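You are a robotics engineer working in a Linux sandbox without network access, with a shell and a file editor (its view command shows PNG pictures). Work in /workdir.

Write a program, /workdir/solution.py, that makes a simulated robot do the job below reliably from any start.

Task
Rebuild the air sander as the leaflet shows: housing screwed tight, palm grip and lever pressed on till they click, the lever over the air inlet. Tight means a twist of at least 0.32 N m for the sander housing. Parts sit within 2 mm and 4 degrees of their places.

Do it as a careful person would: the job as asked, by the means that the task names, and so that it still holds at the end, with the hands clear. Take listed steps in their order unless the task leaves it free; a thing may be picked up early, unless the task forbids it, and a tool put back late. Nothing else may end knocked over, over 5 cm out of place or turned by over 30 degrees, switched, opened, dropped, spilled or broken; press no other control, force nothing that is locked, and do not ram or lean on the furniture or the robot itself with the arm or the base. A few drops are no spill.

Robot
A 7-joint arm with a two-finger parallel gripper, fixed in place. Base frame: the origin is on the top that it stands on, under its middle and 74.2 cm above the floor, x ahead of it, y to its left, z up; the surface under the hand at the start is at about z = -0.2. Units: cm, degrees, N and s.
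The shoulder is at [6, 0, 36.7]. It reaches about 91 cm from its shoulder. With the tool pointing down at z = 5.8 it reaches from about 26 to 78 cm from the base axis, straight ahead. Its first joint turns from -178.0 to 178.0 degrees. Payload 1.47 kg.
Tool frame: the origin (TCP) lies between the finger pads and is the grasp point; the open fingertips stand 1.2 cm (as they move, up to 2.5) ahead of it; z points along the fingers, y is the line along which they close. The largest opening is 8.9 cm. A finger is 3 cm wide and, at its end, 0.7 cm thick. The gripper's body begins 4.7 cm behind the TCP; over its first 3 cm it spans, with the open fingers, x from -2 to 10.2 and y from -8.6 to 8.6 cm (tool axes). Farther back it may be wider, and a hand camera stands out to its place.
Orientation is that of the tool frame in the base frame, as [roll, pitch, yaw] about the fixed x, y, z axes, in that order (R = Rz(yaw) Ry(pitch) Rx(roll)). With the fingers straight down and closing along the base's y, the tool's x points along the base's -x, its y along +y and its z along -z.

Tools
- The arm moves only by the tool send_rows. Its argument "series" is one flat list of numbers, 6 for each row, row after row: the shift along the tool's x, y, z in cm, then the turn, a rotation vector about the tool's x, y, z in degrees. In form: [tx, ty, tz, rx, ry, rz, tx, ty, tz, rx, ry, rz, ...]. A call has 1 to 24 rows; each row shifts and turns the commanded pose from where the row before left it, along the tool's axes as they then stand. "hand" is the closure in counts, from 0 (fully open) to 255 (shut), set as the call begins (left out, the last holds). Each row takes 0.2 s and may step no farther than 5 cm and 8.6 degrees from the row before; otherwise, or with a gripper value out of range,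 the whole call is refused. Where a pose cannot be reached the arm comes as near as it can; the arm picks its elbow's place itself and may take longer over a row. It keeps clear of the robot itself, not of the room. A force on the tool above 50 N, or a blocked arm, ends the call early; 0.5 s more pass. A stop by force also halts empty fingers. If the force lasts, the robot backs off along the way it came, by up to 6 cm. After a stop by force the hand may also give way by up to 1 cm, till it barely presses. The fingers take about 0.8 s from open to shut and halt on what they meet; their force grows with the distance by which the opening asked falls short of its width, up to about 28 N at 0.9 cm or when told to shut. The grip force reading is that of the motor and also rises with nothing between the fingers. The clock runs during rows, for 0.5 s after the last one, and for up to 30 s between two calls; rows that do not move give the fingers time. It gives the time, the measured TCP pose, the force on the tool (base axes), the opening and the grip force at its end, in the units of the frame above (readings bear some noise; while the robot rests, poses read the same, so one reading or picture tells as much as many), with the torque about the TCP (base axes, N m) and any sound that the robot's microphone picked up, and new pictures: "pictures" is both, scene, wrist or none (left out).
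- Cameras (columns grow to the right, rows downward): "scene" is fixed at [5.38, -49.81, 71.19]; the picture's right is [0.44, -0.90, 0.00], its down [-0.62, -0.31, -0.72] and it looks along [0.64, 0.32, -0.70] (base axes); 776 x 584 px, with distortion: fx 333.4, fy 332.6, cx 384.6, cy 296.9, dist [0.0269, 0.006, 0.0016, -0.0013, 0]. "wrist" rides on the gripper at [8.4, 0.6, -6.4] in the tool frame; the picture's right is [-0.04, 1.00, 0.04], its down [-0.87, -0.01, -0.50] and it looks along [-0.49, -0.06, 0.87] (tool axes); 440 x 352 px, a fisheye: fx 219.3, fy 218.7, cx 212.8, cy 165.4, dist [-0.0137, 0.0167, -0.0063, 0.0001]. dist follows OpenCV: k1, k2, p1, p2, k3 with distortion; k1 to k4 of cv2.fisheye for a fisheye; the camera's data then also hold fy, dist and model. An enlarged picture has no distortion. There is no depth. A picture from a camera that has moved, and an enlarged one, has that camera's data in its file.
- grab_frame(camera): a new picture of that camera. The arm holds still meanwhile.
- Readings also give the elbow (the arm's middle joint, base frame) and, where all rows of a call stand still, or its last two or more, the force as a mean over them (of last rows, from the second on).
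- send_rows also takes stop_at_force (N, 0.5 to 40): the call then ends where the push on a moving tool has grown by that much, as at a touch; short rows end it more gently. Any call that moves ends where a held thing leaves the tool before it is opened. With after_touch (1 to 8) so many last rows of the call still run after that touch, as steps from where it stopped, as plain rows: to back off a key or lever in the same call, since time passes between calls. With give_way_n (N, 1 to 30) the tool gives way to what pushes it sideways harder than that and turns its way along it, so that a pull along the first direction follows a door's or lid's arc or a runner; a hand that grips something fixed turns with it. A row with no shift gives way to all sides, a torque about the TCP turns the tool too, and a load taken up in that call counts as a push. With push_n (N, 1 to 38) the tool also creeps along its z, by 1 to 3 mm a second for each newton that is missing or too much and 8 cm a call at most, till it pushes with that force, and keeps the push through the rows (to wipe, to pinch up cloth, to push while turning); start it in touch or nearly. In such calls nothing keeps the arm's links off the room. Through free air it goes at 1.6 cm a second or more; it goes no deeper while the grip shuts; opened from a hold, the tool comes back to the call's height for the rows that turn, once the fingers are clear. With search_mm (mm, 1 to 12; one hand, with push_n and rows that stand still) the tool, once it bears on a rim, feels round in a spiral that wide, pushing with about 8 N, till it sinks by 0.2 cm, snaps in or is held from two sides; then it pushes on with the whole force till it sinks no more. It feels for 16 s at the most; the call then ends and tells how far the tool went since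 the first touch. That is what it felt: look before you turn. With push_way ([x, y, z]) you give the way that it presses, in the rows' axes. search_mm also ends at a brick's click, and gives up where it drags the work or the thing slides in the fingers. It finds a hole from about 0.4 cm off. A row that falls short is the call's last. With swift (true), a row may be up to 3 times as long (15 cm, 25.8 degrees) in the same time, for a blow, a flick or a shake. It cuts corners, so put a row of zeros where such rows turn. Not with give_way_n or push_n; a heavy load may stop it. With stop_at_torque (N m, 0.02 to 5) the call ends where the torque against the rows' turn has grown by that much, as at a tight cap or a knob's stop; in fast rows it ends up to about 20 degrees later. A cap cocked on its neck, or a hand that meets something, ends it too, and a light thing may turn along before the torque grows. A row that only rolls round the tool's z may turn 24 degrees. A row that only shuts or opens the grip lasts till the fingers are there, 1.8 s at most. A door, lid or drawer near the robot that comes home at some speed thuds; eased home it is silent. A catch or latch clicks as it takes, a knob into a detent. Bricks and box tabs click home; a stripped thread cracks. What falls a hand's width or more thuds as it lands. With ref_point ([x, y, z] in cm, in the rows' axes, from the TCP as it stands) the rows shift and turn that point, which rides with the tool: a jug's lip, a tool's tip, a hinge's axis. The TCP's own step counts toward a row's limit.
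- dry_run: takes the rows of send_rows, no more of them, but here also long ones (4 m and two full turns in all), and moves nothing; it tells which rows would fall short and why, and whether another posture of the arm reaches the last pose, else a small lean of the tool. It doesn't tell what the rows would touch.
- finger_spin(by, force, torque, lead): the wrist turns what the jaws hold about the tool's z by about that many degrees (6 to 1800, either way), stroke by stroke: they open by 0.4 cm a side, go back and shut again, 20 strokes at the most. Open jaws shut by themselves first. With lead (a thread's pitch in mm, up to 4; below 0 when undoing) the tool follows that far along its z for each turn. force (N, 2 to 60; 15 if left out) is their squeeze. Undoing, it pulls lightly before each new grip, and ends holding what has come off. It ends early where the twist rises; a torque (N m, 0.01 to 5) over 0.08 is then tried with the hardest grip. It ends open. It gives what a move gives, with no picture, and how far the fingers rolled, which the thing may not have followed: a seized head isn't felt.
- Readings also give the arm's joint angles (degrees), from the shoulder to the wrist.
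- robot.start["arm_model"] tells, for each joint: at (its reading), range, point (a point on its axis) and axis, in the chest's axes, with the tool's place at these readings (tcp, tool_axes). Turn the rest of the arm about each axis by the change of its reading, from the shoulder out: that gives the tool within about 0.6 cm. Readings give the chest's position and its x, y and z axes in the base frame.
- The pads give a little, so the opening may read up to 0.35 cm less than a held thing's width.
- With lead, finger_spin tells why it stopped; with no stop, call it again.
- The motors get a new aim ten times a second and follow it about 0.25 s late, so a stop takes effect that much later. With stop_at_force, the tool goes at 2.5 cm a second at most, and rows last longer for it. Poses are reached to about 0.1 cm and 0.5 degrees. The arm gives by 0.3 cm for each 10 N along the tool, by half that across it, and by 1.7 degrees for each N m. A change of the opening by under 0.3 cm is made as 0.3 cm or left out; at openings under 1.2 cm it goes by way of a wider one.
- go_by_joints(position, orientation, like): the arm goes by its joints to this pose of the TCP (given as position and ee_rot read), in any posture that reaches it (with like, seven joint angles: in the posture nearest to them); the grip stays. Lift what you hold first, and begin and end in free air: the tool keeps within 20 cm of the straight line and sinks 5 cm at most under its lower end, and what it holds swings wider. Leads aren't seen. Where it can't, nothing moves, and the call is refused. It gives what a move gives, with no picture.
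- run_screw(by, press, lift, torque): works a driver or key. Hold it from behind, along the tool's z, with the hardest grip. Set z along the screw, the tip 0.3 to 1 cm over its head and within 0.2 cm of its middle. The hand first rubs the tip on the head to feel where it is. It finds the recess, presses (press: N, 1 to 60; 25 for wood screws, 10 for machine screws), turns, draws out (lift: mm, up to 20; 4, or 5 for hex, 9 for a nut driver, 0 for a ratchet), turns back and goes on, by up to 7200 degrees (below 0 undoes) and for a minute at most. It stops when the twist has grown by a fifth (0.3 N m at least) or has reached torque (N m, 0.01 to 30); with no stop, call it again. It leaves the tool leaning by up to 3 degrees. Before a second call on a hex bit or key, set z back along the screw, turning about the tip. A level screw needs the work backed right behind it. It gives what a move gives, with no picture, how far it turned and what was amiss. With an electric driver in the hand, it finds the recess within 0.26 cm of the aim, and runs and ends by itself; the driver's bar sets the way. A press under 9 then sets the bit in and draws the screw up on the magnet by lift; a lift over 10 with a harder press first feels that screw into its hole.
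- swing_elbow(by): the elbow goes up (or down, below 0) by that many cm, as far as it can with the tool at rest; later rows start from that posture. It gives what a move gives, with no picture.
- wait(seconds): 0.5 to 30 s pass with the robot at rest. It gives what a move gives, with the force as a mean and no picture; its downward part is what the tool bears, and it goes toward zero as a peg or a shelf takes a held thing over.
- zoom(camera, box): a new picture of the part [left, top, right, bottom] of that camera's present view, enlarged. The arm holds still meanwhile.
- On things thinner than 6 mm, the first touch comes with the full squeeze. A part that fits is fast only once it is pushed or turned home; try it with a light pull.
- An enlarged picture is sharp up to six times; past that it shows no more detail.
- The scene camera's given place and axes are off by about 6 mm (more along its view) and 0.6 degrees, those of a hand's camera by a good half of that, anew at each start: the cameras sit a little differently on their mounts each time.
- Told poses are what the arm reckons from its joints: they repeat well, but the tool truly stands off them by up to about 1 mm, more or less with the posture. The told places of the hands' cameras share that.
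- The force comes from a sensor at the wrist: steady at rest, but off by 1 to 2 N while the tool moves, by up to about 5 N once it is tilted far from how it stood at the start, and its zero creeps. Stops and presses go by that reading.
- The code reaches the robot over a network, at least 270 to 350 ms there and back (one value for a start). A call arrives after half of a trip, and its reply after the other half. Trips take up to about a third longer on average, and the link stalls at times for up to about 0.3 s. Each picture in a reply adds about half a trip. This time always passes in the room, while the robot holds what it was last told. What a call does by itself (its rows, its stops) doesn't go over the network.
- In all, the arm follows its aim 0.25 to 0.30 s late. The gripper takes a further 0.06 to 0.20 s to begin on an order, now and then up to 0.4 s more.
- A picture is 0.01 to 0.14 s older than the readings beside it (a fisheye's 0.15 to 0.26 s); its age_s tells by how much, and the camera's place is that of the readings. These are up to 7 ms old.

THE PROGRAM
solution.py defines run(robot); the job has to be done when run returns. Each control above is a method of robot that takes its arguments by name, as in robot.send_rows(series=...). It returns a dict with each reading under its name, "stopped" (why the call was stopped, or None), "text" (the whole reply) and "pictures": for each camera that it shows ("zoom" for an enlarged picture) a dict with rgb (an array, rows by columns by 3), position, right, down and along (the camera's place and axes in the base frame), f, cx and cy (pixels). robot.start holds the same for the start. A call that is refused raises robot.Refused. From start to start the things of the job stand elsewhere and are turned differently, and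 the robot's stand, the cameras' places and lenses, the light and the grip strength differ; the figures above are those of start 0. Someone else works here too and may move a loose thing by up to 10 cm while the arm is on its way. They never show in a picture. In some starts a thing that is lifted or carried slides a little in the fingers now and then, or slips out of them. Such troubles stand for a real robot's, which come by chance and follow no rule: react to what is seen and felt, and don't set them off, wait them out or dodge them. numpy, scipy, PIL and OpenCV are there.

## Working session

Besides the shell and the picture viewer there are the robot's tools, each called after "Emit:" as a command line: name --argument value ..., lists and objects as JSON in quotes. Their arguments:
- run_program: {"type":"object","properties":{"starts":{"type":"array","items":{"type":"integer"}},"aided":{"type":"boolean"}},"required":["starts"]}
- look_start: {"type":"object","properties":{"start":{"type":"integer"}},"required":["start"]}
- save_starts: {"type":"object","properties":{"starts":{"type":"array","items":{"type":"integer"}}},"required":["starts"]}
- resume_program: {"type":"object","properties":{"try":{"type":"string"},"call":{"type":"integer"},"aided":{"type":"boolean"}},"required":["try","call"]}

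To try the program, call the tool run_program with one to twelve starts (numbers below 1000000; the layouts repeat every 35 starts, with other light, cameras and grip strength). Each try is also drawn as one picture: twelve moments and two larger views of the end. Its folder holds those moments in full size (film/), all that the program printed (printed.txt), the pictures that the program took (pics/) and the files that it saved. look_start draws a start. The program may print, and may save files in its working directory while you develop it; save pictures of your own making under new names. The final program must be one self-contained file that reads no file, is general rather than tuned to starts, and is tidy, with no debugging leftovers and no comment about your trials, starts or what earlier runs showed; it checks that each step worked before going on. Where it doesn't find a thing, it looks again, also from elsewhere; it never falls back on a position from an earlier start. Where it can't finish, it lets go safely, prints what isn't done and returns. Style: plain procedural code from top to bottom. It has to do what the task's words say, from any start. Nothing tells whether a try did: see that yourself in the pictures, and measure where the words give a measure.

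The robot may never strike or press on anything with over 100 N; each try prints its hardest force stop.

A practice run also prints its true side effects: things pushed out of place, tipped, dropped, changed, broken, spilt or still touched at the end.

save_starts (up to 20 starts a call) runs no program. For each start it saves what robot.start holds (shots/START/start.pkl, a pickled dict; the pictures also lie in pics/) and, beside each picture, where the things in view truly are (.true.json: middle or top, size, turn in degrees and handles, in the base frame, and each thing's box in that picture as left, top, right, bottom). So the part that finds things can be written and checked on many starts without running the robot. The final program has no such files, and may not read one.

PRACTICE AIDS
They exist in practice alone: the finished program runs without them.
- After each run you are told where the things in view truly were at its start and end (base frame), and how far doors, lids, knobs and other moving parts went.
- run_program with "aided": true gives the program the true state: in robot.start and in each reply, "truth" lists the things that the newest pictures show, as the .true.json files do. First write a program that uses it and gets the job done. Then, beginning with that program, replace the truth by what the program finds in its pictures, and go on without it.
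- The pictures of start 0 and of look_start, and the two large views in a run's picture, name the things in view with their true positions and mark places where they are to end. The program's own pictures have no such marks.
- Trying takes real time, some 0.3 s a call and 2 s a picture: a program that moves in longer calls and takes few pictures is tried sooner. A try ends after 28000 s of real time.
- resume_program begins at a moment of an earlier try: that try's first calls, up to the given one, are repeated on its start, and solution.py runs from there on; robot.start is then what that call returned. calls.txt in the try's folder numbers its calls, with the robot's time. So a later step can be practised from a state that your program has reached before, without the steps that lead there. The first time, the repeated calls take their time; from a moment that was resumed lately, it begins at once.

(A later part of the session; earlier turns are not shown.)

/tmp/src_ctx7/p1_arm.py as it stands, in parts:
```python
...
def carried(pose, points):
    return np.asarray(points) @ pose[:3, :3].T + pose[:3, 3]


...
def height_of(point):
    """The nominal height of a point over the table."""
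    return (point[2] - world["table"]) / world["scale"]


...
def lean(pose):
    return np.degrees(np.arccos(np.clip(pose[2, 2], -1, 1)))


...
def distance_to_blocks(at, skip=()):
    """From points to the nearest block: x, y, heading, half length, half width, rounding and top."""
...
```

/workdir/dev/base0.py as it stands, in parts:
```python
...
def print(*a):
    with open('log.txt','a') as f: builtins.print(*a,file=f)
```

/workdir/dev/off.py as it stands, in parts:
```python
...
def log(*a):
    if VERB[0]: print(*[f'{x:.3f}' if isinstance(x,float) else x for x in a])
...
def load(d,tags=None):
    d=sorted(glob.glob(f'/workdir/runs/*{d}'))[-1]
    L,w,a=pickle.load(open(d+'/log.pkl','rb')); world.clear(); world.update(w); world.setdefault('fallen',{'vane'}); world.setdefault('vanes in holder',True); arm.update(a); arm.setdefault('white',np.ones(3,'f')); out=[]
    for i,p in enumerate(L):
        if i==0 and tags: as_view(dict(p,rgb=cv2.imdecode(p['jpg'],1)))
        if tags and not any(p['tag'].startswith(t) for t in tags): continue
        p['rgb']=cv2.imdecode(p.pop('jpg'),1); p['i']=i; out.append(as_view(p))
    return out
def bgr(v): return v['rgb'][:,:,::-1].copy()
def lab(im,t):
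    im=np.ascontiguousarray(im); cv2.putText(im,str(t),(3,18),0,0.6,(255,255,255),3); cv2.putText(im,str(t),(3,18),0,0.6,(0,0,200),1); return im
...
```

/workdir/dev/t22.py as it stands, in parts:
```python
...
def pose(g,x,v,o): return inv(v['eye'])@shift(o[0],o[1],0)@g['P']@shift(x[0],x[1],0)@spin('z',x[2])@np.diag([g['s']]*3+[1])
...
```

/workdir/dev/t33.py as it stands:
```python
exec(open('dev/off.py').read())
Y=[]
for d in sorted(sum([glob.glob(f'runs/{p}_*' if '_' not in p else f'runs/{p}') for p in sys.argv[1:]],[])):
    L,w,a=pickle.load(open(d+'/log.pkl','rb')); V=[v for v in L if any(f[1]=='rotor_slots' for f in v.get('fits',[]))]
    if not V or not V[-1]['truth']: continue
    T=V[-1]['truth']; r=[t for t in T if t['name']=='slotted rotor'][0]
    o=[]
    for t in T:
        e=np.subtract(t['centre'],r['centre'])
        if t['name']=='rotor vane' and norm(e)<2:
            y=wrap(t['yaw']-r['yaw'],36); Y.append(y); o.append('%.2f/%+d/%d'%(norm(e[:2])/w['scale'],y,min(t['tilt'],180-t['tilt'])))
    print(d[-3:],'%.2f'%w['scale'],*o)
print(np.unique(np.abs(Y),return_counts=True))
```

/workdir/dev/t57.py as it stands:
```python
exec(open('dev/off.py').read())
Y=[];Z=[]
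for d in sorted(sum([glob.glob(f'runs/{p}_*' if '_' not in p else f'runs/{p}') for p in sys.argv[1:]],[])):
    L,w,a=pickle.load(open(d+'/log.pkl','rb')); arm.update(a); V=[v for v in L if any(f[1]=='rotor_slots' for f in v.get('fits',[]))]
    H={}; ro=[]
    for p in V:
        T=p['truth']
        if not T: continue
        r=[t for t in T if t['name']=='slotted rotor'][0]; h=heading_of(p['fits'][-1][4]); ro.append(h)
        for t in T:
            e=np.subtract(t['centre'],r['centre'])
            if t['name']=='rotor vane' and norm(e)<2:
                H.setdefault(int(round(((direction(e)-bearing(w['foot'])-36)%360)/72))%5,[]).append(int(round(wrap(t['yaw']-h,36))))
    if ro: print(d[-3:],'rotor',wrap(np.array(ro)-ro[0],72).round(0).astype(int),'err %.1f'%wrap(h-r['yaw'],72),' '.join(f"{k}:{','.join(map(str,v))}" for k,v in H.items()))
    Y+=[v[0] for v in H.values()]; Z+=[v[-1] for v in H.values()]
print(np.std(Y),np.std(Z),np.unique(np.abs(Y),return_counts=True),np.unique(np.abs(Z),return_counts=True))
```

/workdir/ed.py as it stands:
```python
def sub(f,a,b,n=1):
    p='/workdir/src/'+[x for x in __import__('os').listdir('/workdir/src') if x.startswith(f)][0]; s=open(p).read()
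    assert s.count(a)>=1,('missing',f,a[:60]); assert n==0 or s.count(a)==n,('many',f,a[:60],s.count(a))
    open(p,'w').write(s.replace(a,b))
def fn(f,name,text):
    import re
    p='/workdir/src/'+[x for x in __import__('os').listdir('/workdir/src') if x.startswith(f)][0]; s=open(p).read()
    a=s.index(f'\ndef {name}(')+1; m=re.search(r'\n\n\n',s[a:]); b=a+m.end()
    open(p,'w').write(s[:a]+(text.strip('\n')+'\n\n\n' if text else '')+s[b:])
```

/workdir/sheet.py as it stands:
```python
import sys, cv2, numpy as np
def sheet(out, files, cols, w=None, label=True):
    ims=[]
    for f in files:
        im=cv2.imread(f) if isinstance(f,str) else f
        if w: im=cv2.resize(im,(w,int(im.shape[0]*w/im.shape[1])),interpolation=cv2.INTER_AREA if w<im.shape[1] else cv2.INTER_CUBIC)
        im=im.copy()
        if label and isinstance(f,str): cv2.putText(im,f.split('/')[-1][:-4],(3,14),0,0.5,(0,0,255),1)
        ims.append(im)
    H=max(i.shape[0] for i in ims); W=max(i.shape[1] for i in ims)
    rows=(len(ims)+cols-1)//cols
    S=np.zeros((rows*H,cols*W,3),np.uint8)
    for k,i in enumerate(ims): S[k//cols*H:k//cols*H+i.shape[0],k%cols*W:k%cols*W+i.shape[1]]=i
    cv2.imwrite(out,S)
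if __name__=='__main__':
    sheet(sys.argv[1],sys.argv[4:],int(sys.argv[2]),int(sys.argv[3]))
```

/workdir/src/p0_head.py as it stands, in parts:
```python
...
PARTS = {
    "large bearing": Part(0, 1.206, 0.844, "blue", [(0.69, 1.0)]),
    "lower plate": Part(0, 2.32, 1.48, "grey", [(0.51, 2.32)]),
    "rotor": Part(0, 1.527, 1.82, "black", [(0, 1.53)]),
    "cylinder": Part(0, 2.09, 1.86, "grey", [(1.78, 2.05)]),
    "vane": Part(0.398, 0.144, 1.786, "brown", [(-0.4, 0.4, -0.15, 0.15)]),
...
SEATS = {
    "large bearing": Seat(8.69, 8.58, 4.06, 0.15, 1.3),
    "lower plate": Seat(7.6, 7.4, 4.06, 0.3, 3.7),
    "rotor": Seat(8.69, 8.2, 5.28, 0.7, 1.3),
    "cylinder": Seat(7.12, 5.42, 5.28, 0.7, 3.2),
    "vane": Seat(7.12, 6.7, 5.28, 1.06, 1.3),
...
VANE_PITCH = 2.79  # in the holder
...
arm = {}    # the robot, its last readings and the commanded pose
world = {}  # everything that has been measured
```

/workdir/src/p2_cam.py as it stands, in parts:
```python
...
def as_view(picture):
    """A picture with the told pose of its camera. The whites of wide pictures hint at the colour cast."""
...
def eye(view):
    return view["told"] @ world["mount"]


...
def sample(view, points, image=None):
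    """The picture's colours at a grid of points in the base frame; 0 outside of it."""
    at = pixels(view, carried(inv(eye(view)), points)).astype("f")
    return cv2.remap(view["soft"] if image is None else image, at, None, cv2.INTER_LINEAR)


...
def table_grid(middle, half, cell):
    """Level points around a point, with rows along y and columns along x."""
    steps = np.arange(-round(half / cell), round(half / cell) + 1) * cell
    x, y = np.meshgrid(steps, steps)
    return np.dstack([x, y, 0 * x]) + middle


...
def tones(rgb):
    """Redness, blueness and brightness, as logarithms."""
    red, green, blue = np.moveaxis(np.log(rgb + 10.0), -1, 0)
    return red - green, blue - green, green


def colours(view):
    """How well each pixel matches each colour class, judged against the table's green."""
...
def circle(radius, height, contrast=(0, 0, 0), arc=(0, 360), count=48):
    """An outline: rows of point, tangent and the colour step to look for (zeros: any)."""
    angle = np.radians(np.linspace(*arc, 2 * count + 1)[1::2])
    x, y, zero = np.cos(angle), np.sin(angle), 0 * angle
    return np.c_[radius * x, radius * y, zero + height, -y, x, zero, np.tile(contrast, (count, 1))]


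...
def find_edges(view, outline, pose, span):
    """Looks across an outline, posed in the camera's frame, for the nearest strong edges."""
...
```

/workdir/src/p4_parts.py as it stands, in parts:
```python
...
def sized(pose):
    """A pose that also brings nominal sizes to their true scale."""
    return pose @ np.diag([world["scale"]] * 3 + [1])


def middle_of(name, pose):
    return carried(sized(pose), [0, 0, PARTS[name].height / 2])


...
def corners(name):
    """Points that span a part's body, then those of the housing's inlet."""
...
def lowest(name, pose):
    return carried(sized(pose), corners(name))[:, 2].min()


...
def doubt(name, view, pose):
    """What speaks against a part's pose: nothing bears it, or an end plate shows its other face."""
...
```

Emit:
run_program --starts '[298,320,322,323,324,326,327,329,331,332,336,338]' --aided true

```text
start 298: the program ran to its end; ended at 1951 s after 1117 calls; force stops 0; side effects: none; picture: runs/043_start298/film.png
truly, at the start (base frame, cm): large bearing middle [54.4, 16.7, -0.3], turned 142.0 degrees; lower end plate middle [30.4, 40.8, 0.1], turned 43.0 degrees; slotted rotor middle [51.5, 27.2, 0.3], turned 135.0 degrees; motor cylinder middle [26.6, 53.2, 0.3], turned 53.0 degrees; rotor vane middle [16.0, 35.3, 0.7], turned 3.0 degrees; upper end plate middle [34.4, 10.1, -0.1], turned 109.0 degrees; small bearing middle [52.0, 39.4, -0.3], turned 97.0 degrees; sander housing middle [49.8, 61.6, 1.5], turned 42.0 degrees; palm grip middle [40.1, 48.5, -0.1], turned 18.0 degrees; throttle lever middle [59.9, 51.2, -0.2], turned 54.0 degrees; vane holder middle [16.7, 29.2, -0.2], turned 97.0 degrees; leaflet middle [12.0, 60.5, 11.7], turned 43.0 degrees
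truly, at the end (base frame, cm): sander housing middle [40.4, 39.4, 7.1], turned 151.0 degrees; palm grip middle [41.9, 38.5, 10.0], turned -40.0 degrees; throttle lever middle [40.5, 39.3, 11.2], turned 151.0 degrees; vane holder middle [18.1, 29.7, -0.2], turned 97.0 degrees
The sander is rebuilt.

start 320: the program ran to its end; ended at 5895 s after 2742 calls; force stops 0; side effects: none; picture: runs/043_start320/film.png
truly, at the start (base frame, cm): large bearing middle [31.2, 43.4, -0.2], turned 136.0 degrees; lower end plate middle [48.0, 55.8, 0.2], turned -143.0 degrees; slotted rotor middle [55.8, 40.9, 0.3], turned -34.0 degrees; motor cylinder middle [29.2, 53.7, 0.4], turned 157.0 degrees; rotor vane middle [16.3, 28.8, 0.7], turned -51.0 degrees; rotor vane middle [18.5, 30.6, 0.7], turned 131.0 degrees; rotor vane middle [20.7, 32.4, 0.7], turned 129.0 degrees; rotor vane middle [22.9, 34.1, 0.7], turned -51.0 degrees; rotor vane middle [25.1, 35.9, 0.7], turned -51.0 degrees; upper end plate middle [64.2, 23.3, 0.0], turned -17.0 degrees; small bearing middle [32.9, 15.8, -0.2], turned 133.0 degrees; sander housing middle [43.0, 45.5, 1.6], turned -70.0 degrees; palm grip middle [39.3, 20.9, 0.0], turned 100.0 degrees; throttle lever middle [66.8, 48.7, -0.1], turned 33.0 degrees; vane holder middle [20.7, 32.4, -0.1], turned 39.0 degrees
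truly, at the end (base frame, cm): lower end plate middle [43.5, 37.3, 4.3], turned -135.0 degrees; slotted rotor middle [43.4, 37.3, 5.7], turned 8.0 degrees; motor cylinder middle [43.5, 37.3, 5.7], turned 142.0 degrees; rotor vane middle [42.6, 36.5, 5.7], turned -135.0 degrees; rotor vane middle [43.9, 36.2, 5.7], turned 115.0 degrees; rotor vane middle [19.4, 31.4, 0.6], turned 129.0 degrees; rotor vane middle [42.5, 37.8, 5.7], turned 152.0 degrees; rotor vane middle [44.5, 37.4, 5.7], turned -172.0 degrees; upper end plate middle [64.2, 23.3, 0.0], turned -17.0 degrees; small bearing middle [32.9, 15.8, -0.2], turned 133.0 degrees; sander housing middle [43.0, 45.5, 1.6], turned -70.0 degrees; palm grip middle [39.3, 20.9, 0.0], turned 100.0 degrees; throttle lever middle [66.8, 48.7, -0.1], turned 33.0 degrees; vane holder middle [20.7, 32.4, -0.1], turned 39.0 degrees
Not done: vanes, upper end plate, small bearing, housing, palm grip, lever

start 322: the program ran to its end; ended at 3233 s after 1734 calls; force stops 0; side effects: none; picture: runs/043_start322/film.png
truly, at the start (base frame, cm): large bearing middle [40.9, 25.2, 0.4], turned -79.0 degrees; lower end plate middle [54.2, 42.5, 0.8], turned -130.0 degrees; slotted rotor middle [28.0, 47.9, 0.9], turned 140.0 degrees; motor cylinder middle [27.5, 21.2, 1.0], turned -98.0 degrees; upper end plate middle [36.3, 49.8, 0.6], turned -158.0 degrees; small bearing middle [63.5, 46.8, 0.4], turned -78.0 degrees; sander housing middle [43.2, 62.7, 2.1], turned 163.0 degrees; palm grip middle [17.1, 48.4, 0.6], turned -122.0 degrees; throttle lever middle [54.9, 55.0, 0.5], turned 34.0 degrees; vane holder middle [20.9, 27.9, 0.5], turned 66.0 degrees
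truly, at the end (base frame, cm): lower end plate middle [36.8, 37.3, 5.0], turned -117.0 degrees; slotted rotor middle [36.8, 37.3, 6.4], turned 84.0 degrees; motor cylinder middle [36.8, 37.4, 6.4], turned -96.0 degrees; rotor vane middle [37.9, 37.5, 6.4], turned -164.0 degrees; rotor vane middle [36.0, 36.5, 6.4], turned 48.0 degrees; rotor vane middle [35.8, 37.8, 6.4], turned -24.0 degrees; rotor vane middle [37.4, 36.3, 6.4], turned 120.0 degrees; rotor vane middle [37.0, 38.6, 6.4], turned 84.0 degrees; upper end plate middle [26.8, 84.2, 0.6], turned -101.0 degrees; small bearing middle [63.5, 46.8, 0.4], turned -78.0 degrees; sander housing middle [43.2, 62.7, 2.1], turned 163.0 degrees; palm grip middle [17.1, 48.4, 0.6], turned -122.0 degrees; throttle lever middle [54.9, 55.0, 0.5], turned 34.0 degrees; vane holder middle [20.9, 27.8, 0.5], turned 64.0 degrees
Not done: upper end plate, small bearing, housing, palm grip, lever

start 323: the program ran to its end; ended at 3774 s after 1963 calls; force stops 0; side effects: sander cylinder on the floor; picture: runs/043_start323/film.png
truly, at the start (base frame, cm): large bearing middle [58.5, 31.4, 0.4], turned 87.0 degrees; lower end plate middle [46.6, 19.7, 0.7], turned 155.0 degrees; slotted rotor middle [43.2, 44.8, 0.9], turned -25.0 degrees; motor cylinder middle [36.5, 22.1, 0.9], turned 11.0 degrees; rotor vane middle [15.6, 18.2, 1.3], turned 119.0 degrees; rotor vane middle [18.4, 19.5, 1.3], turned -71.0 degrees; rotor vane middle [21.1, 20.7, 1.3], turned -72.0 degrees; rotor vane middle [23.8, 22.0, 1.3], turned -62.0 degrees; upper end plate middle [31.3, 50.0, 0.5], turned -45.0 degrees; small bearing middle [19.9, 35.1, 0.4], turned -159.0 degrees; sander housing middle [48.2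, 29.6, 2.1], turned -72.0 degrees; palm grip middle [66.9, 52.9, 0.5], turned -39.0 degrees; throttle lever middle [46.9, 52.5, 0.4], turned 55.0 degrees; vane holder middle [21.1, 20.7, 0.4], turned 25.0 degrees
truly, at the end (base frame, cm): lower end plate middle [39.7, 34.9, 5.1], turned 177.0 degrees; slotted rotor middle [39.7, 34.9, 6.5], turned 10.0 degrees; rotor vane middle [15.6, 18.2, 1.3], turned 119.0 degrees; rotor vane middle [18.4, 19.5, 1.3], turned -71.0 degrees; rotor vane middle [21.1, 20.7, 1.3], turned -72.0 degrees; rotor vane middle [23.8, 22.0, 1.3], turned -62.0 degrees; upper end plate middle [31.3, 50.0, 0.5], turned -45.0 degrees; small bearing middle [19.9, 35.1, 0.4], turned -159.0 degrees; sander housing middle [48.2, 29.6, 2.1], turned -72.0 degrees; palm grip middle [66.9, 52.9, 0.5], turned -39.0 degrees; throttle lever middle [46.9, 52.5, 0.4], turned 55.0 degrees; vane holder middle [21.1, 20.7, 0.4], turned 25.0 degrees; leaflet middle [9.7, 53.6, 13.4], turned 47.0 degrees
Not done: cylinder, vanes, upper end plate, small bearing, housing, palm grip, lever

start 324: the program ran to its end; ended at 1670 s after 922 calls; force stops 0; side effects: none; picture: runs/043_start324/film.png
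truly, at the start (base frame, cm): large bearing middle [34.5, -13.8, 0.2], turned 117.0 degrees; lower end plate middle [44.0, 13.2, 0.5], turned -13.0 degrees; slotted rotor middle [40.5, -22.6, 0.7], turned -47.0 degrees; motor cylinder middle [51.9, -21.4, 0.7], turned 73.0 degrees; rotor vane middle [25.0, 11.6, 1.1], turned 60.0 degrees; rotor vane middle [27.5, 10.3, 1.1], turned 60.0 degrees; rotor vane middle [30.0, 9.0, 1.1], turned 66.0 degrees; rotor vane middle [32.6, 7.7, 1.1], turned 56.0 degrees; upper end plate middle [28.1, -5.8, 0.4], turned 117.0 degrees; small bearing middle [79.0, -12.6, 0.2], turned -72.0 degrees; sander housing middle [68.0, 2.8, 1.8], turned -124.0 degrees; palm grip middle [35.8, -6.5, 0.4], turned -107.0 degrees; throttle lever middle [68.0, -9.3, 0.3], turned 37.0 degrees; leaflet middle [55.2, 27.5, 13.2], turned -9.0 degrees; vane holder middle [30.0, 9.0, 0.3], turned -27.0 degrees
truly, at the end (base frame, cm): sander housing middle [51.6, -5.6, 7.0], turned -33.0 degrees; palm grip middle [50.2, -4.7, 9.7], turned -88.0 degrees; throttle lever middle [51.4, -5.5, 10.8], turned -33.0 degrees; vane holder middle [30.1, 9.0, 0.3], turned -27.0 degrees; leaflet middle [55.2, 27.5, 13.2], turned -9.0 degrees
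The sander is rebuilt.

start 326: the program ran to its end; ended at 1588 s after 883 calls; force stops 0; side effects: none; picture: runs/043_start326/film.png
truly, at the start (base frame, cm): large bearing middle [34.5, 38.0, -0.2], turned -74.0 degrees; lower end plate middle [28.2, 44.7, 0.1], turned 28.0 degrees; slotted rotor middle [34.7, 26.2, 0.3], turned 104.0 degrees; motor cylinder middle [35.1, 18.7, 0.3], turned 87.0 degrees; rotor vane middle [21.8, 22.1, 0.6], turned 142.0 degrees; rotor vane middle [23.6, 24.3, 0.6], turned -39.0 degrees; rotor vane middle [25.3, 26.4, 0.6], turned 142.0 degrees; rotor vane middle [27.1, 28.6, 0.6], turned -39.0 degrees; rotor vane middle [28.8, 30.8, 0.6], turned -39.0 degrees; upper end plate middle [55.8, 15.4, 0.0], turned 40.0 degrees; small bearing middle [59.1, 40.2, -0.2], turned -8.0 degrees; sander housing middle [45.8, 56.9, 1.4], turned 60.0 degrees; palm grip middle [44.9, 22.6, 0.0], turned 60.0 degrees; throttle lever middle [56.1, 44.2, -0.1], turned 58.0 degrees; vane holder middle [25.3, 26.4, -0.1], turned 51.0 degrees
truly, at the end (base frame, cm): sander housing middle [43.4, 32.6, 6.5], turned -29.0 degrees; palm grip middle [41.9, 33.4, 9.1], turned 152.0 degrees; throttle lever middle [43.2, 32.7, 10.3], turned -29.0 degrees; vane holder middle [25.3, 26.4, -0.1], turned 51.0 degrees
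The sander is rebuilt.

start 327: the program ran to its end; ended at 763 s after 411 calls; force stops 0; side effects: none; picture: runs/043_start327/film.png
truly, at the start (base frame, cm): large bearing middle [55.5, 48.0, -0.5], turned -79.0 degrees; lower end plate middle [53.8, 20.4, -0.2], turned -96.0 degrees; slotted rotor middle [25.4, 3.7, 0.0], turned -127.0 degrees; motor cylinder middle [43.7, 41.3, 0.0], turned 119.0 degrees; rotor vane middle [20.9, 13.1, 0.4], turned -19.0 degrees; rotor vane middle [21.5, 15.9, 0.4], turned 168.0 degrees; rotor vane middle [22.1, 18.8, 0.4], turned 171.0 degrees; rotor vane middle [22.8, 21.6, 0.4], turned 161.0 degrees; rotor vane middle [23.4, 24.4, 0.4], turned 171.0 degrees; upper end plate middle [58.6, 30.7, -0.3], turned -67.0 degrees; small bearing middle [48.8, 45.0, -0.5], turned 108.0 degrees; sander housing middle [47.8, 11.6, 1.2], turned -80.0 degrees; palm grip middle [79.7, 30.8, -0.3], turned -155.0 degrees; throttle lever middle [65.3, 42.3, -0.4], turned 29.0 degrees; vane holder middle [22.1, 18.8, -0.4], turned 78.0 degrees
truly, at the end (base frame, cm): large bearing middle [45.9, 27.5, 3.7], turned -91.0 degrees; lower end plate middle [51.5, 22.7, -0.2], turned -73.0 degrees; slotted rotor middle [25.4, 3.7, 0.0], turned -127.0 degrees; motor cylinder middle [43.7, 41.3, 0.0], turned 119.0 degrees; rotor vane middle [20.9, 13.1, 0.4], turned -19.0 degrees; rotor vane middle [21.5, 15.9, 0.4], turned 168.0 degrees; rotor vane middle [22.1, 18.8, 0.4], turned 171.0 degrees; rotor vane middle [22.8, 21.6, 0.4], turned 161.0 degrees; rotor vane middle [23.4, 24.4, 0.4], turned 171.0 degrees; upper end plate middle [58.6, 30.7, -0.3], turned -67.0 degrees; small bearing middle [48.8,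 45.0, -0.5], turned 108.0 degrees; sander housing middle [47.8, 11.6, 1.2], turned -80.0 degrees; palm grip middle [79.7, 30.8, -0.3], turned -155.0 degrees; throttle lever middle [65.3, 42.3, -0.4], turned 29.0 degrees; leaflet middle [25.3, 47.0, 11.5], turned 42.0 degrees; vane holder middle [22.1, 18.8, -0.4], turned 78.0 degrees
Not done: lower end plate, rotor, cylinder, vanes, upper end plate, small bearing, housing, palm grip, lever

start 329: the program ran to its end; ended at 1672 s after 965 calls; force stops 1, the hardest at 50 N; side effects: none; picture: runs/043_start329/film.png
truly, at the start (base frame, cm): large bearing middle [52.1, 46.9, 0.2], turned 91.0 degrees; lower end plate middle [13.2, 42.5, 0.6], turned -179.0 degrees; slotted rotor middle [28.2, 56.9, 0.7], turned -141.0 degrees; motor cylinder middle [44.7, 54.6, 0.7], turned -79.0 degrees; rotor vane middle [13.9, 23.0, 1.1], turned -23.0 degrees; rotor vane middle [15.0, 25.5, 1.1], turned -23.0 degrees; upper end plate middle [52.1, 67.6, 0.4], turned -164.0 degrees; small bearing middle [25.6, 15.8, 0.2], turned -45.0 degrees; sander housing middle [41.2, 23.9, 1.8], turned -142.0 degrees; palm grip middle [20.1, 11.1, 0.4], turned 56.0 degrees; throttle lever middle [50.0, 38.5, 0.3], turned 107.0 degrees; leaflet middle [9.0, 67.9, 13.7], turned 47.0 degrees; vane holder middle [16.1, 28.1, 0.3], turned 67.0 degrees
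truly, at the end (base frame, cm): sander housing middle [34.5, 44.6, 7.0], turned 42.0 degrees; palm grip middle [33.3, 43.5, 9.6], turned 94.0 degrees; throttle lever middle [34.4, 44.5, 10.7], turned 42.0 degrees; vane holder middle [18.9, 29.2, 0.3], turned 67.0 degrees
The sander is rebuilt.

start 331: the program ran to its end; ended at 2892 s after 1472 calls; force stops 1, the hardest at 50 N; side effects: none; picture: runs/043_start331/film.png
truly, at the start (base frame, cm): large bearing middle [27.8, 35.4, -0.4], turned -55.0 degrees; lower end plate middle [38.9, 9.3, -0.1], turned -174.0 degrees; slotted rotor middle [31.6, 8.2, 0.1], turned -141.0 degrees; motor cylinder middle [17.2, 36.6, 0.1], turned -47.0 degrees; rotor vane middle [21.5, 11.6, 0.4], turned -52.0 degrees; rotor vane middle [23.8, 13.4, 0.4], turned -49.0 degrees; upper end plate middle [49.4, 21.0, -0.3], turned 161.0 degrees; small bearing middle [34.8, 51.4, -0.4], turned 148.0 degrees; sander housing middle [40.3, 25.7, 1.3], turned 82.0 degrees; palm grip middle [43.5, 52.9, -0.3], turned 120.0 degrees; throttle lever middle [50.3, 38.4, -0.4], turned 74.0 degrees; vane holder middle [26.1, 15.2, -0.4], turned 38.0 degrees
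truly, at the end (base frame, cm): sander housing middle [38.9, 33.6, 6.6], turned -6.0 degrees; palm grip middle [37.2, 33.8, 9.3], turned 119.0 degrees; throttle lever middle [38.8, 33.7, 10.5], turned -6.0 degrees; vane holder middle [26.0, 15.2, -0.3], turned 38.0 degrees; leaflet middle [11.9, 56.3, 11.7], turned 45.0 degrees
The sander is rebuilt.

start 332: the program ran to its end; ended at 782 s after 420 calls; force stops 0; side effects: none; picture: runs/043_start332/film.png
truly, at the start (base frame, cm): large bearing middle [34.0, 21.0, 0.4], turned 173.0 degrees; lower end plate middle [58.1, 52.4, 0.7], turned 49.0 degrees; slotted rotor middle [36.6, 44.1, 0.9], turned 150.0 degrees; motor cylinder middle [39.0, 24.2, 0.9], turned -96.0 degrees; rotor vane middle [67.0, 46.1, 1.2], turned 151.0 degrees; rotor vane middle [65.6, 43.6, 1.2], turned -24.0 degrees; rotor vane middle [64.3, 41.1, 1.2], turned 151.0 degrees; rotor vane middle [62.9, 38.6, 1.2], turned 152.0 degrees; rotor vane middle [61.5, 36.1, 1.2], turned 151.0 degrees; upper end plate middle [55.1, 21.2, 0.5], turned 163.0 degrees; small bearing middle [52.0, 39.8, 0.4], turned 44.0 degrees; sander housing middle [20.3, 11.0, 2.0], turned -127.0 degrees; palm grip middle [42.6, 49.8, 0.5], turned -146.0 degrees; throttle lever middle [50.2, 8.8, 0.4], turned -86.0 degrees
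truly, at the end (base frame, cm): large bearing middle [48.9, 30.4, 4.5], turned 173.0 degrees; lower end plate middle [40.9, 41.1, 2.3], turned 173.0 degrees; slotted rotor middle [36.6, 44.1, 0.9], turned 150.0 degrees; motor cylinder middle [39.0, 24.2, 0.9], turned -96.0 degrees; rotor vane middle [67.0, 46.1, 1.2], turned 151.0 degrees; rotor vane middle [65.6, 43.6, 1.2], turned -24.0 degrees; rotor vane middle [64.3, 41.1, 1.2], turned 151.0 degrees; rotor vane middle [62.9, 38.6, 1.2], turned 152.0 degrees; rotor vane middle [61.5, 36.1, 1.2], turned 151.0 degrees; upper end plate middle [55.1, 21.2, 0.5], turned 163.0 degrees; small bearing middle [53.5, 41.0, 0.4], turned 17.0 degrees; sander housing middle [20.3, 11.0, 2.0], turned -127.0 degrees; palm grip middle [42.6, 49.8, 0.5], turned -146.0 degrees; throttle lever middle [50.2, 8.8, 0.4], turned -86.0 degrees; leaflet middle [66.5, 5.6, 13.1], turned -126.0 degrees; vane holder middle [64.3, 41.1, 0.4], turned -119.0 degrees
Not done: lower end plate, rotor, cylinder, vanes, upper end plate, small bearing, housing, palm grip, lever

start 336: the program ran to its end; ended at 2062 s after 1166 calls; force stops 1, the hardest at 50 N; side effects: none; picture: runs/043_start336/film.png
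truly, at the start (base frame, cm): large bearing middle [46.9, 48.2, 0.1], turned -6.0 degrees; lower end plate middle [25.9, 26.8, 0.5], turned 9.0 degrees; slotted rotor middle [67.8, 44.1, 0.7], turned 27.0 degrees; motor cylinder middle [58.3, 41.1, 0.7], turned -129.0 degrees; rotor vane middle [70.3, 34.8, 1.1], turned -3.0 degrees; rotor vane middle [69.8, 31.9, 1.1], turned 171.0 degrees; upper end plate middle [43.1, 2.0, 0.3], turned 13.0 degrees; small bearing middle [34.0, 31.3, 0.1], turned -61.0 degrees; sander housing middle [59.3, 9.2, 1.9], turned -72.0 degrees; palm grip middle [34.8, 10.7, 0.3], turned 152.0 degrees; throttle lever middle [23.0, 8.6, 0.2], turned -135.0 degrees; leaflet middle [69.9, -8.6, 12.8], turned -136.0 degrees
truly, at the end (base frame, cm): sander housing middle [45.0, 19.4, 7.5], turned -144.0 degrees; palm grip middle [46.4, 20.4, 10.3], turned -178.0 degrees; throttle lever middle [45.1, 19.5, 11.5], turned -144.0 degrees
The sander is rebuilt.

start 338: the program ran to its end; ended at 2742 s after 1515 calls; force stops 1, the hardest at 50 N; side effects: none; picture: runs/043_start338/film.png
truly, at the start (base frame, cm): large bearing middle [35.0, 31.1, 0.0], turned 139.0 degrees; lower end plate middle [67.5, 24.7, 0.3], turned 117.0 degrees; slotted rotor middle [50.2, 20.2, 0.5], turned 68.0 degrees; motor cylinder middle [20.7, 43.2, 0.5], turned 88.0 degrees; upper end plate middle [46.9, 35.9, 0.2], turned -43.0 degrees; small bearing middle [53.9, 36.3, 0.0], turned -70.0 degrees; sander housing middle [65.2, 5.7, 1.7], turned 118.0 degrees; palm grip middle [58.3, 16.1, 0.2], turned 100.0 degrees; throttle lever middle [73.3, 18.2, 0.1], turned 18.0 degrees; vane holder middle [30.5,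 37.8, 0.1], turned 1.0 degrees; tool oil bottle middle [-5.7, 65.5, 10.2], turned -26.0 degrees
truly, at the end (base frame, cm): sander housing middle [49.8, 28.9, 6.9], turned 120.0 degrees; palm grip middle [50.7, 27.4, 9.5], turned 117.0 degrees; throttle lever middle [49.9, 28.8, 10.7], turned 120.0 degrees; vane holder middle [30.5, 37.8, 0.1], turned 1.0 degrees
The sander is rebuilt.
```

```bash
cd /workdir && cat > s.sh <<'EOF'
#!/bin/bash
python3 dev/sum.py $1 | sed -E 's/ =-?0\.0[0-9]//g; s/The sander is rebuilt\./OK/; s/  snap//g; s/  thud SLIPstopped://g'
EOF
chmod +x s.sh; ./s.sh 043; python3 dev/t33.py 043
```

```text
298 L18 OK |LB DROP-start lost i|LEP aside i|R DROP-end lost onwork|C i|V i SLIP#356 lost i i heard: thud#445 DROP-mid lost mv80 DROP-mid lost tip DROP-start lost mv4 tip i mv1 i cam|UEP heard: thud#715 DROP-mid lost mv6 i  thud|SB i|H mv35 tip DROP-mid lost i 0.450|PG i|L mv10 DROP-mid lost i|E mv2
320 L5 Not done: vanes |LB i|LEP gone i|R DROP-start lost i|C i|V i i DROP-start lost s s s s s s s s s s s s s s s s s s s s s s s s s s s s s s s s s s s s s s i s s s s s s s s s s s s s s s s s s s s s s s s s s s s s s s s s s s s s s heard: thud#1771 DROP-mid lost mv6 DROP-mid lost mv11 nogrip mv11 nogrip mv57 tip i s s s s s s s s s s s s s s s s s s s s s s s s s s s s s s s s s s s s s s|E
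322 L7 Not done: upper end plate |LB i|LEP i|R i|C aside i|V i heard: thud#326 DROP-mid lost mv24 DROP-mid lost tip heard: thud#448 DROP-mid lost mv22 tip i s mv13 tip i gone i i|UEP DROP-mid lost s s s s s s s s s s s s s s s s s s s s s s s s s s s s s s s REF#1665 REF#1667 REF#1668 s s s s nograsp|E
323 L8 Not done: cylinder |LB i|LEP i|R i|C heard: thud, thud#232 DROP-mid lost s s s s s s s s s s s s s REF#528 REF#529 REF#531 s s s s s s s s s s s s s s s s mv4 nogrip s s s s s s s s s s s s s s s s s s s s s s s s s s s s s s s s s s s s s s|E
324 L9 OK |LB heard: thud#87 DROP-mid lost i  thud|LEP i|R i|C DROP-start lost i|V i i DROP-end lost DROP-end lost mv2 DROP-start lost mv23 tip i|UEP mv10 i|SB mv10 i|H tip i 0.440|PG i|L feel 10.870 i|E mv3
326 L11 OK |LB i|LEP i|R DROP-end lost onwork|C nogrip i|V heard: thud#296 DROP-mid lost mv14 tip i i i i i|UEP DROP-start lost feel 8.330 i|SB i SLIP#642|H tip DROP-end lost i 0.440|PG i|L DROP-start lost feel 10.840 i|E
327 L12 Not done: lower end plate |LB i|LEP DROP-mid lost tip stuck tip stuck tip stuck tip stuck tip stuck tip stuck tip stuck tip stuck tip stuck tip stuck tip stuck|E
329 L14 OK |LB heard: thud#95 DROP-mid lost i  thud|LEP heard: thud#177 DROP-mid lost i  thud|R heard: thud#237 DROP-mid lost i  thud|C i|V i DROP-end lost DROP-start lost heard: thud#414 DROP-mid lost i mv0 i i|UEP mv40 i|SB i F50#661|H tip i 0.450|PG mv20 heard: thud| #818 DROP-mid lost i  thud|L heard: thud| #883 DROP-mid lost feel 10.780 i  thud|E mv1
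331 L16 OK |LB i|LEP i|R heard: thud#181 DROP-mid lost i  thud|C i|V i i heard: thud#344 DROP-mid lost i mv0 DROP-mid lost mv7 SLIP#481 lost mv1 nogrip SLIP#509 mv1 SLIP#537 lost mv1 nogrip SLIP#562 mv1 F50#586 nogrip mv7 nogrip mv7 SLIP#635 nogrip tip DROP-mid lost tip i mv8 DROP-mid lost mv1 nogrip SLIP#862 mv1 nogrip mv7 nogrip mv7 nogrip SLIP#934 mv1 nogrip mv27 tip i|UEP i|SB heard: thud| #1129 DROP-mid lost i SLIP#1174  thud|H tip SLIP#1195 lost s s s s s s tip i 0.470|PG DROP-start lost i|L i|E mv4
332 L17 Not done: lower end plate |LB DROP-end lost onwork|LEP mv10 heard: thud#171 DROP-mid lost tip stuck tip stuck tip stuck tip stuck tip stuck tip stuck tip stuck tip stuck tip stuck tip stuck|E
336 L21 OK |LB DROP-end lost onwork|LEP nogrip i|R mv20 DROP-start lost mv20 SLIP#248 lost s feel 8.560 i|C i|V i DROP-end lost i SLIP#496 lost mv10 DROP-mid lost mv84 DROP-mid lost mv52 F50#588 mv52 nogrip tip i mv2 i cam|UEP SLIP#810 lost feel 8.240 i|SB i SLIP#895|H tip i 0.480|PG DROP-end lost onwork|L mv10 feel 10.870 i|E mv3
338 L23 OK |LB i|LEP i|R i|C i|V DROP-start lost mv2 tip tip SLIP#368 lost i mv0 stuck s s s mv27 tip DROP-mid lost mv0 tip lost mv6 F50#646 nogrip mv2 SLIP#670 nogrip mv2 SLIP#695 nogrip heard: thud| #721 DROP-mid lost mv51 nogrip SLIP#747 mv51 tip nogrip SLIP#807 tip i s s s mv2 tip i i i|UEP i|SB i|H mv1 tip heard: thud| #1292 DROP-mid lost s s s s tip i 0.480|PG i|L i|E
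298 1.09 1.29/+1/0 1.11/+4/0 1.10/+5/0 1.15/+4/0 1.10/+5/0
320 1.01 1.12/+1/0 1.19/-1/0 1.02/+0/0 1.09/+0/0
322 1.02 1.09/+4/0 1.11/+0/0 1.09/+0/0 1.14/+0/0 1.29/+0/0
324 1.02 1.12/+3/0 1.07/+0/0 1.18/-1/0 1.12/+0/0 1.15/+0/0
326 1.00 1.13/+0/0 1.12/+0/0 1.03/+0/0 1.10/+0/0 1.24/+1/0
329 1.01 1.19/-2/0 1.04/-1/0 1.20/-3/0 1.16/-2/0 1.16/-2/0
331 1.05 1.16/-1/0 1.18/+1/0 1.07/+0/0 1.11/+1/0 1.08/+1/0
336 1.09 1.08/+0/0 1.02/-1/0 1.11/+0/0 1.12/-1/0 1.23/-2/0
338 1.02 1.19/+2/0 1.18/+1/0 1.18/+2/0 1.01/+0/0 1.12/-2/0
(array([0., 1., 2., 3., 4., 5.]), array([17, 13,  7,  2,  3,  2]))
```

```bash
cd /workdir && for s in 327 332; do d=runs/043_start$s; n=$(grep -n "EV stuck" $d/log.txt | head -1 | cut -d: -f1); sed -n "$((n-16)),$((n+2))p" $d/log.txt | grep -v "pic\|wait" | cut -c1-170; echo; done; python3 dev/t57.py 043_start298 043_start336 | head -2 | sed -E 's/([0-9]):[-0-9,]*,(-?[0-9],-?[0-9],-?[0-9])/\1:\2/g'; grep -h "^bed\|^stroke" runs/043_start298/log.txt | head -6 | tr '\n' ' '
```

```text
travel [44.965 21.522 25.827] ends [17.816 12.274] gap 2.000 via 0
#160 262.8 go_b [46.36, 25.64, 26.35] F [-0.2, -0.4, 0.1] Tz -0.010 w 8.880 [ 24   5   5 122  10  52 -82] 
#161 265.5 go_b [44.96, 21.43, 25.8] F [-0.4, 0.2, 0.3] Tz -0.020 w 8.880 [  20   -4    3  137   23   41 -165] 
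fit lower plate 0.618 0.753 176.187 2.636 TRUE err [-56.7  47.1  29.4] yaw 82 tilt 0
fit lower plate 0.338 0.297 76.517 3.492 TRUE err [-44.   59.8  53.9] yaw -156 tilt 0
EV tip
#164 270.6 send [44.96, 21.44, 25.79] F [-0.2, 0.2, 0.2] Tz -0.010 w 6.550 {'hand': 66} 
travel [46.709 26.635  8.817] ends [12.225  2.731] gap 2.000 via 0
#165 272.5 go_b [46.76, 24.48, 17.17] F [0.4, -0.8, -0.4] Tz -0.030 w 6.550 [  15   26    3  112   34   64 -158] 
#166 274.2 go_b [46.73, 26.64, 8.82] F [-0.2, -1.4, -2.1] Tz -0.160 w 6.550 [  12   56    0   87   46   88 -151] 
#167 275.3 send [46.69, 26.56, 7.95] F [-0.1, -1.3, -1.3] Tz -0.140 w 6.550  
#168 278.2 send [46.68, 26.65, 4.34] F [0.1, -1.4, -1.4] Tz -0.120 w 6.550 {'stop_at_force': 4} 
#169 280.3 send [46.71, 26.66, 4.4] F [1.8, -0.8, -1.7] Tz -0.810 w 5.810 {'hand': 255} 
#170 281.7 send [46.7, 26.67, 4.48] F [12.4, 9.1, -30.3] Tz -0.180 w 5.760  
EV stuck
#171 284.7 send [46.71, 26.67, 4.51] F [0.4, -1.5, -1.4] Tz -0.120 w 7.010 {'hand': 55} 
#172 286.0 send [46.59, 26.59, 8.86] F [0.3, -1.5, -2.2] Tz -0.130 w 7.010  

#181 304.1 go_b [49.23, 28.55, 27.14] F [0.1, -0.2, 0.1] Tz 0.000 w 8.880 [ 27  12   3 112  10  56 -81] 
#182 306.7 go_b [48.22, 23.61, 26.49] F [0.2, 0.2, 0.0] Tz 0.000 w 8.880 [  18    2    6  128   21   44 -164] 
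fit lower plate 0.640 0.666 176.042 2.748 TRUE err [  76.5 -107.1   14.2] yaw -165 tilt 90
fit lower plate 0.369 0.246 92.730 5.178 TRUE err [ 70.6 -95.7  53.9] yaw -140 tilt 90
EV tip
#185 312.1 send [48.21, 23.65, 26.49] F [0.1, 0.1, 0.0] Tz 0.000 w 6.600 {'hand': 67} 
travel [48.68  29.223  9.806] ends [14.79   2.759] gap 2.000 via 14
#186 314.1 go_b [45.04, 27.88, 19.11] F [0.9, -0.9, 0.6] Tz 0.050 w 6.600 [  17   15    3  129   62   50 -160] 
#187 315.9 go_b [48.68, 29.23, 14.0] F [0.7, -0.3, 0.7] Tz 0.110 w 6.600 [  16   28    0  130  102   56 -156] 
#188 317.2 go_b [48.76, 29.22, 9.76] F [1.2, -0.5, 0.4] Tz 0.190 w 6.600 [  15   36    1  127  105   58 -161] 
#189 318.2 send [48.6, 29.19, 8.93] F [1.1, -0.3, 0.4] Tz 0.150 w 6.600  
#190 320.9 send [48.6, 29.19, 5.34] F [0.9, -0.5, 0.5] Tz 0.130 w 6.600 {'stop_at_force': 4} 
#191 323.2 send [48.64, 29.11, 5.41] F [3.3, -1.7, 1.0] Tz -0.300 w 5.650 {'hand': 255} 
#192 324.6 send [48.66, 29.1, 5.49] F [13.2, 3.9, -24.7] Tz 0.430 w 5.600  
EV stuck
#193 327.6 send [48.65, 29.08, 5.52] F [1.4, -0.4, 0.3] Tz 0.180 w 6.800 {'hand': 60} 
#194 328.9 send [48.5, 29.17, 9.74] F [1.2, -0.5, 0.0] Tz 0.170 w 6.800  

298 rotor [  0   0   0  -1   0   0   0   0   0   0  -1  -1  -9 -19] err 0.4 2:2,3,5 1:1,3,5 3:1,2,4 0:1,2,4 4:-1,1
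336 rotor [ 0  0  0  0  0  0  0  0  0  0  0  0 12  7] err -0.5 2:-3,-1,-1 3:-1,-2,0 1:3,0,1 4:0,0,0 0:0,1
bed 1.067 -1.000 bed 0.885 -1.000 bed 0.885 -1.000 bed 0.885 -1.000 bed 0.885 -1.000 stroke 180.113 0.030 None 
```

```bash
cd /workdir && python3 - <<'EOF'
from ed import *
fn('p4','doubt','''def doubt(name, view, pose):
    """What speaks against a part's pose: nothing bears it, it is inside the work, or shows the wrong face."""
    middle, upright = middle_of(name, pose), lean(pose) < 90
    points = np.array([*carried(sized(pose), corners(name)), middle])
    gap = min(lowest(name, pose) - world["table"], distance_to_blocks(points, [name]).min())
    sunk = name in SEATS and norm((middle - world["foot"])[:2]) < 2.3 and height_of(middle) < SEATS[name].home
    wrong_face = False
    if "plate" in name and abs(pose[2, 2]) > 0.7:
        pocket = find_edges(view, circle(1.15, PARTS[name].height * upright), sized(inv(eye(view)) @ pose), 9)
        wrong_face = (pocket[2].mean() > 0.5) != (upright == (name == "upper plate"))
    return 0.3 * max(0, abs(gap) - 0.5) + 0.5 * wrong_face + sunk
''')
EOF
d=runs/043_start320; n=$(grep -n "EV DROP-start" $d/log.txt | sed -n 2p | cut -d: -f1); sed -n "$n,$((n+70))p" $d/log.txt | grep "^spot\|^fit\|^vanes\|EV" | cut -c1-120 | head -14; grep "^spot vane" $d/log.txt | awk '{printf "%s ", $3}' | cut -c1-200; sed -n "$n,$((n+70))p" $d/log.txt | grep pic | head -1
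python3 - <<'EOF'
exec(open('dev/off.py').read())
import re
t=open('runs/043_start320/log.txt').read().split('EV DROP-start')[2]; i=int(re.search(r'pic (\d+)',t)[1])
L,w,a=pickle.load(open('runs/043_start320/log.pkl','rb')); world.update(w); arm.update(a)
V=[as_view(dict(p,rgb=cv2.imdecode(p['jpg'],1))) for p in L[i+1:i+6]]
sheet('v/a.png',[lab(bgr(v),v['i']) for v in V]+[cv2.cvtColor((255*colours(v)['brown']).astype('u1'),cv2.COLOR_GRAY2BGR) for v in V],5,240)
EOF
```

```text
EV DROP-start
EV lost
spot holder 0.962 [20.614 32.358 -0.041] 0.000
fit holder 0.955 0.813 0.611 -0.077 TRUE err [-0.7  0.3  0.6] yaw -0 tilt 0
vanes 2
spot vane 0.625 [20.59  32.365  0.35 ] 0.000
fit vane 0.590 0.512 100.308 0.995 TRUE err [-0.1 -0.3  2.2] yaw -3 tilt 90
fit vane 0.384 0.241 5.761 1.105 TRUE err [11.6  9.8  9. ] yaw 3 tilt 90
fit vane 0.371 0.259 102.751 1.284 TRUE err [-0.3  1.1  7.4] yaw 74 tilt 90
spot vane 0.620 [16.09  28.865  0.35 ] 0.000
fit vane 0.451 0.447 95.288 0.811 TRUE err [-2.6 -2.7 -0.5] yaw -1 tilt 90
fit vane 0.422 0.243 6.707 -0.224 TRUE err [-31.8 -26.1  -4.4] yaw -5 tilt 90
fit vane 0.327 0.182 89.999 0.459 TRUE err [-31.7 -26.   -2.8] yaw 86 tilt 90
spot vane 0.497 [19.215 31.365 -0.409] 90.000
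0.625 0.620 0.497 0.453 0.357 0.536 0.486 0.577 0.378 0.581 0.581 0.550 0.425 0.410 0.326 0.470 0.399 0.304 0.103 0.096 0.363 0.000 0.000 0.387 0.367 0.217 0.000 0.000 0.670 0.610 0.500 0.455 0.359 0.
#365 pic 67 zoom vanes
```

View /workdir/v/a.png

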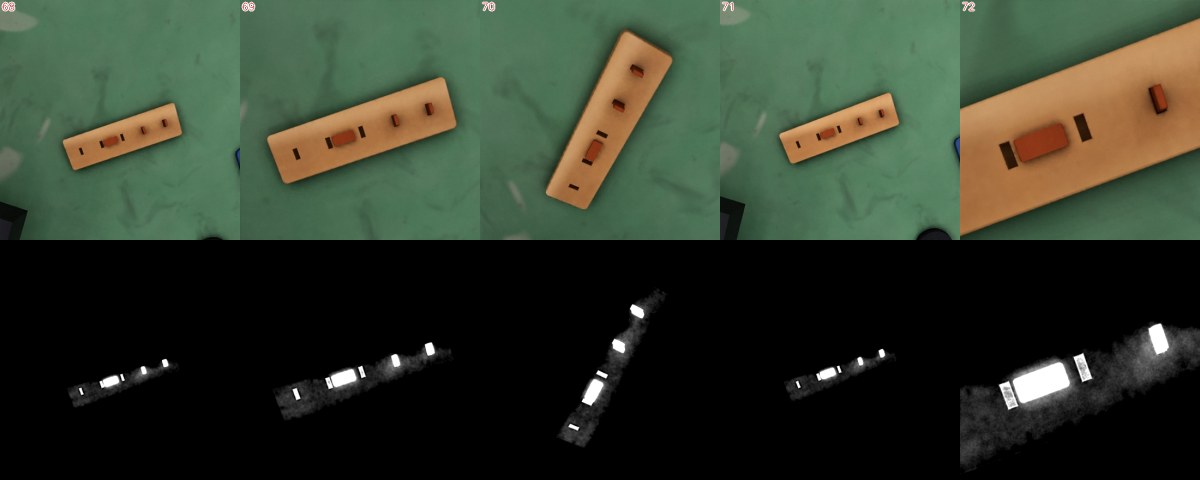

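```bash
cd /workdir && cat > dev/t60.py <<'EOF'
exec(open('dev/off.py').read())
R={}
for d in sorted(glob.glob('runs/04[123]*')+glob.glob('runs/03[56]*')):
    s=int(d.split('start')[1])
    L,w,a=pickle.load(open(d+'/log.pkl','rb')); world.clear(); world.update(w); arm.update(a)
    H=[p for p in L if p.get('fits') and p['fits'][0][0]=='holder' and 'rough' not in p]
    A=[p for p in L if p.get('fits') and p['fits'][0][:2]==('vane','look_again')]
    if len(H)<4 or not A: continue
    o=[]
    p=H[3]; v=as_view(dict(p,rgb=cv2.imdecode(p['jpg'],1))); colours(v); lv=world['green'][2]; P=sized(p['fits'][0][4])
    t=np.array(tones(sample(v,carried(P,table_grid([0,1.2,1.0],0.3,0.05))))).mean((1,2)); o+=[t[0],t[1],t[2]-lv]
    T=[np.array(tones(sample(v,carried(P,table_grid([k*VANE_PITCH,0,1.0],0.3,0.05))))).reshape(3,-1) for k in range(-2,3)]
    T=[t[:,t[2].argsort()[:12]].mean(1) for t in T]; t=min(T,key=lambda t:t[0]); o+=[t[0],t[1],t[2]-lv]
    p=A[0]; v=as_view(dict(p,rgb=cv2.imdecode(p['jpg'],1))); P=sized(p['fits'][0][4])
    t=np.array(tones(sample(v,carried(P,table_grid([0,0,1.786],0.05,0.05))))).mean((1,2)); o+=[t[0],t[1],t[2]-lv]
    R[s]=o+[o[6]-o[0],o[3]-o[0],o[3]+o[5],o[6]+o[8]]
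A=np.array(list(R.values())); print(len(A),'wood r b l | pocket | vane | vane-wood, pocket-wood, pocket R, vane R'); print(np.sort(A,0)[[0,1,2,len(A)//2,-3,-2,-1]].round(2)); print(np.round(R[320],2))
EOF
python3 dev/t60.py
```

```text
39 wood r b l | pocket | vane | vane-wood, pocket-wood, pocket R, vane R
[[ 0.06 -0.74 -0.16  0.21 -1.07 -1.74  0.59 -1.62 -0.91  0.36  0.13 -1.32 -0.18]
 [ 0.09 -0.63 -0.05  0.28 -0.98 -1.71  0.61 -1.4  -0.9   0.41  0.13 -1.26 -0.14]
 [ 0.1  -0.56 -0.05  0.29 -0.93 -1.71  0.61 -1.27 -0.83  0.43  0.13 -1.25 -0.13]
 [ 0.19 -0.4   0.2   0.41 -0.64 -1.51  0.75 -0.59 -0.72  0.56  0.22 -1.1   0.07]
 [ 0.33 -0.24  0.32  0.55 -0.41 -1.3   0.93 -0.19 -0.5   0.7   0.29 -0.9   0.31]
 [ 0.34 -0.23  0.32  0.57 -0.39 -1.27  0.97 -0.13 -0.47  0.7   0.29 -0.84  0.33]
 [ 0.36 -0.22  0.33  0.68 -0.34 -1.18  0.98 -0.09 -0.46  0.72  0.37 -0.84  0.42]]
[ 0.28 -0.35  0.23  0.54 -0.67 -1.5   0.84 -0.64 -0.79  0.56  0.27 -0.96  0.05]
```

```bash
cd /workdir && cat dev/t51.py
```

```text
# regression of make_out on recorded inspections against truth: t51.py part|all runs...
exec(open('dev/off.py').read()); VERB[0]=0
import os,time
R={}; rng=np.random.default_rng(0)
for d in sorted(sum([glob.glob(f'runs/{p}_*' if '_' not in p else f'runs/{p}') for p in sys.argv[2:]],[])):
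    L=load(os.path.basename(d))
    for v in L:
        if 'rough' not in v: continue
        n,rough,ids,w=v['rough']
        if sys.argv[1] not in('all',n) or sys.argv[1]=='all' and n=='holder' and rng.random()>.3: continue
        world.update(w); world.update(mount=v['mount'],scale=v['scale'],table=v['table'],foot=v['foot'])
        t0=time.time(); m,P=make_out(n,[L[i] for i in ids],rough); P=settled(n,P); t0=time.time()-t0
        T=[t for i in ids for t in L[i]['truth'] or [] if t['name']==TN.get(n,n)]
        mid=middle_of(n,P) if n!='housing' else carried(sized(P),[1.62,0,3.78])
        if not T: print(d[5:],v['i'],n,'no truth',round(m,2)); continue
        t=min(T,key=lambda t:norm(mid-t['centre'])); e=10*norm((mid-t['centre'])[:2])
        ya=abs(wrap(heading_of(P)-t['yaw'],{'rotor':72,'vane':180,'holder':180}.get(n,360)))*(n in('rotor','holder','lever','housing') and t['tilt']<20 or n=='housing')
        tl=abs(lean(P)-t['tilt']); tl=tl if n in (*ONE_WAY_UP,'housing') else min(tl,abs(180-lean(P)-t['tilt']))
        R.setdefault(n,[]).append((m,e,ya,tl,t0))
        if m<.9 or e>1.6 or ya>5 or tl>5: print(d[5:],v['i'],n,np.round(R[n][-1],2),'tilt',t['tilt'])
for n in R: a=np.array(R[n]); print(n,len(a),'merit min',a[:,0].min().round(2),'max',a[:,1:].max(0).round(2))
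```

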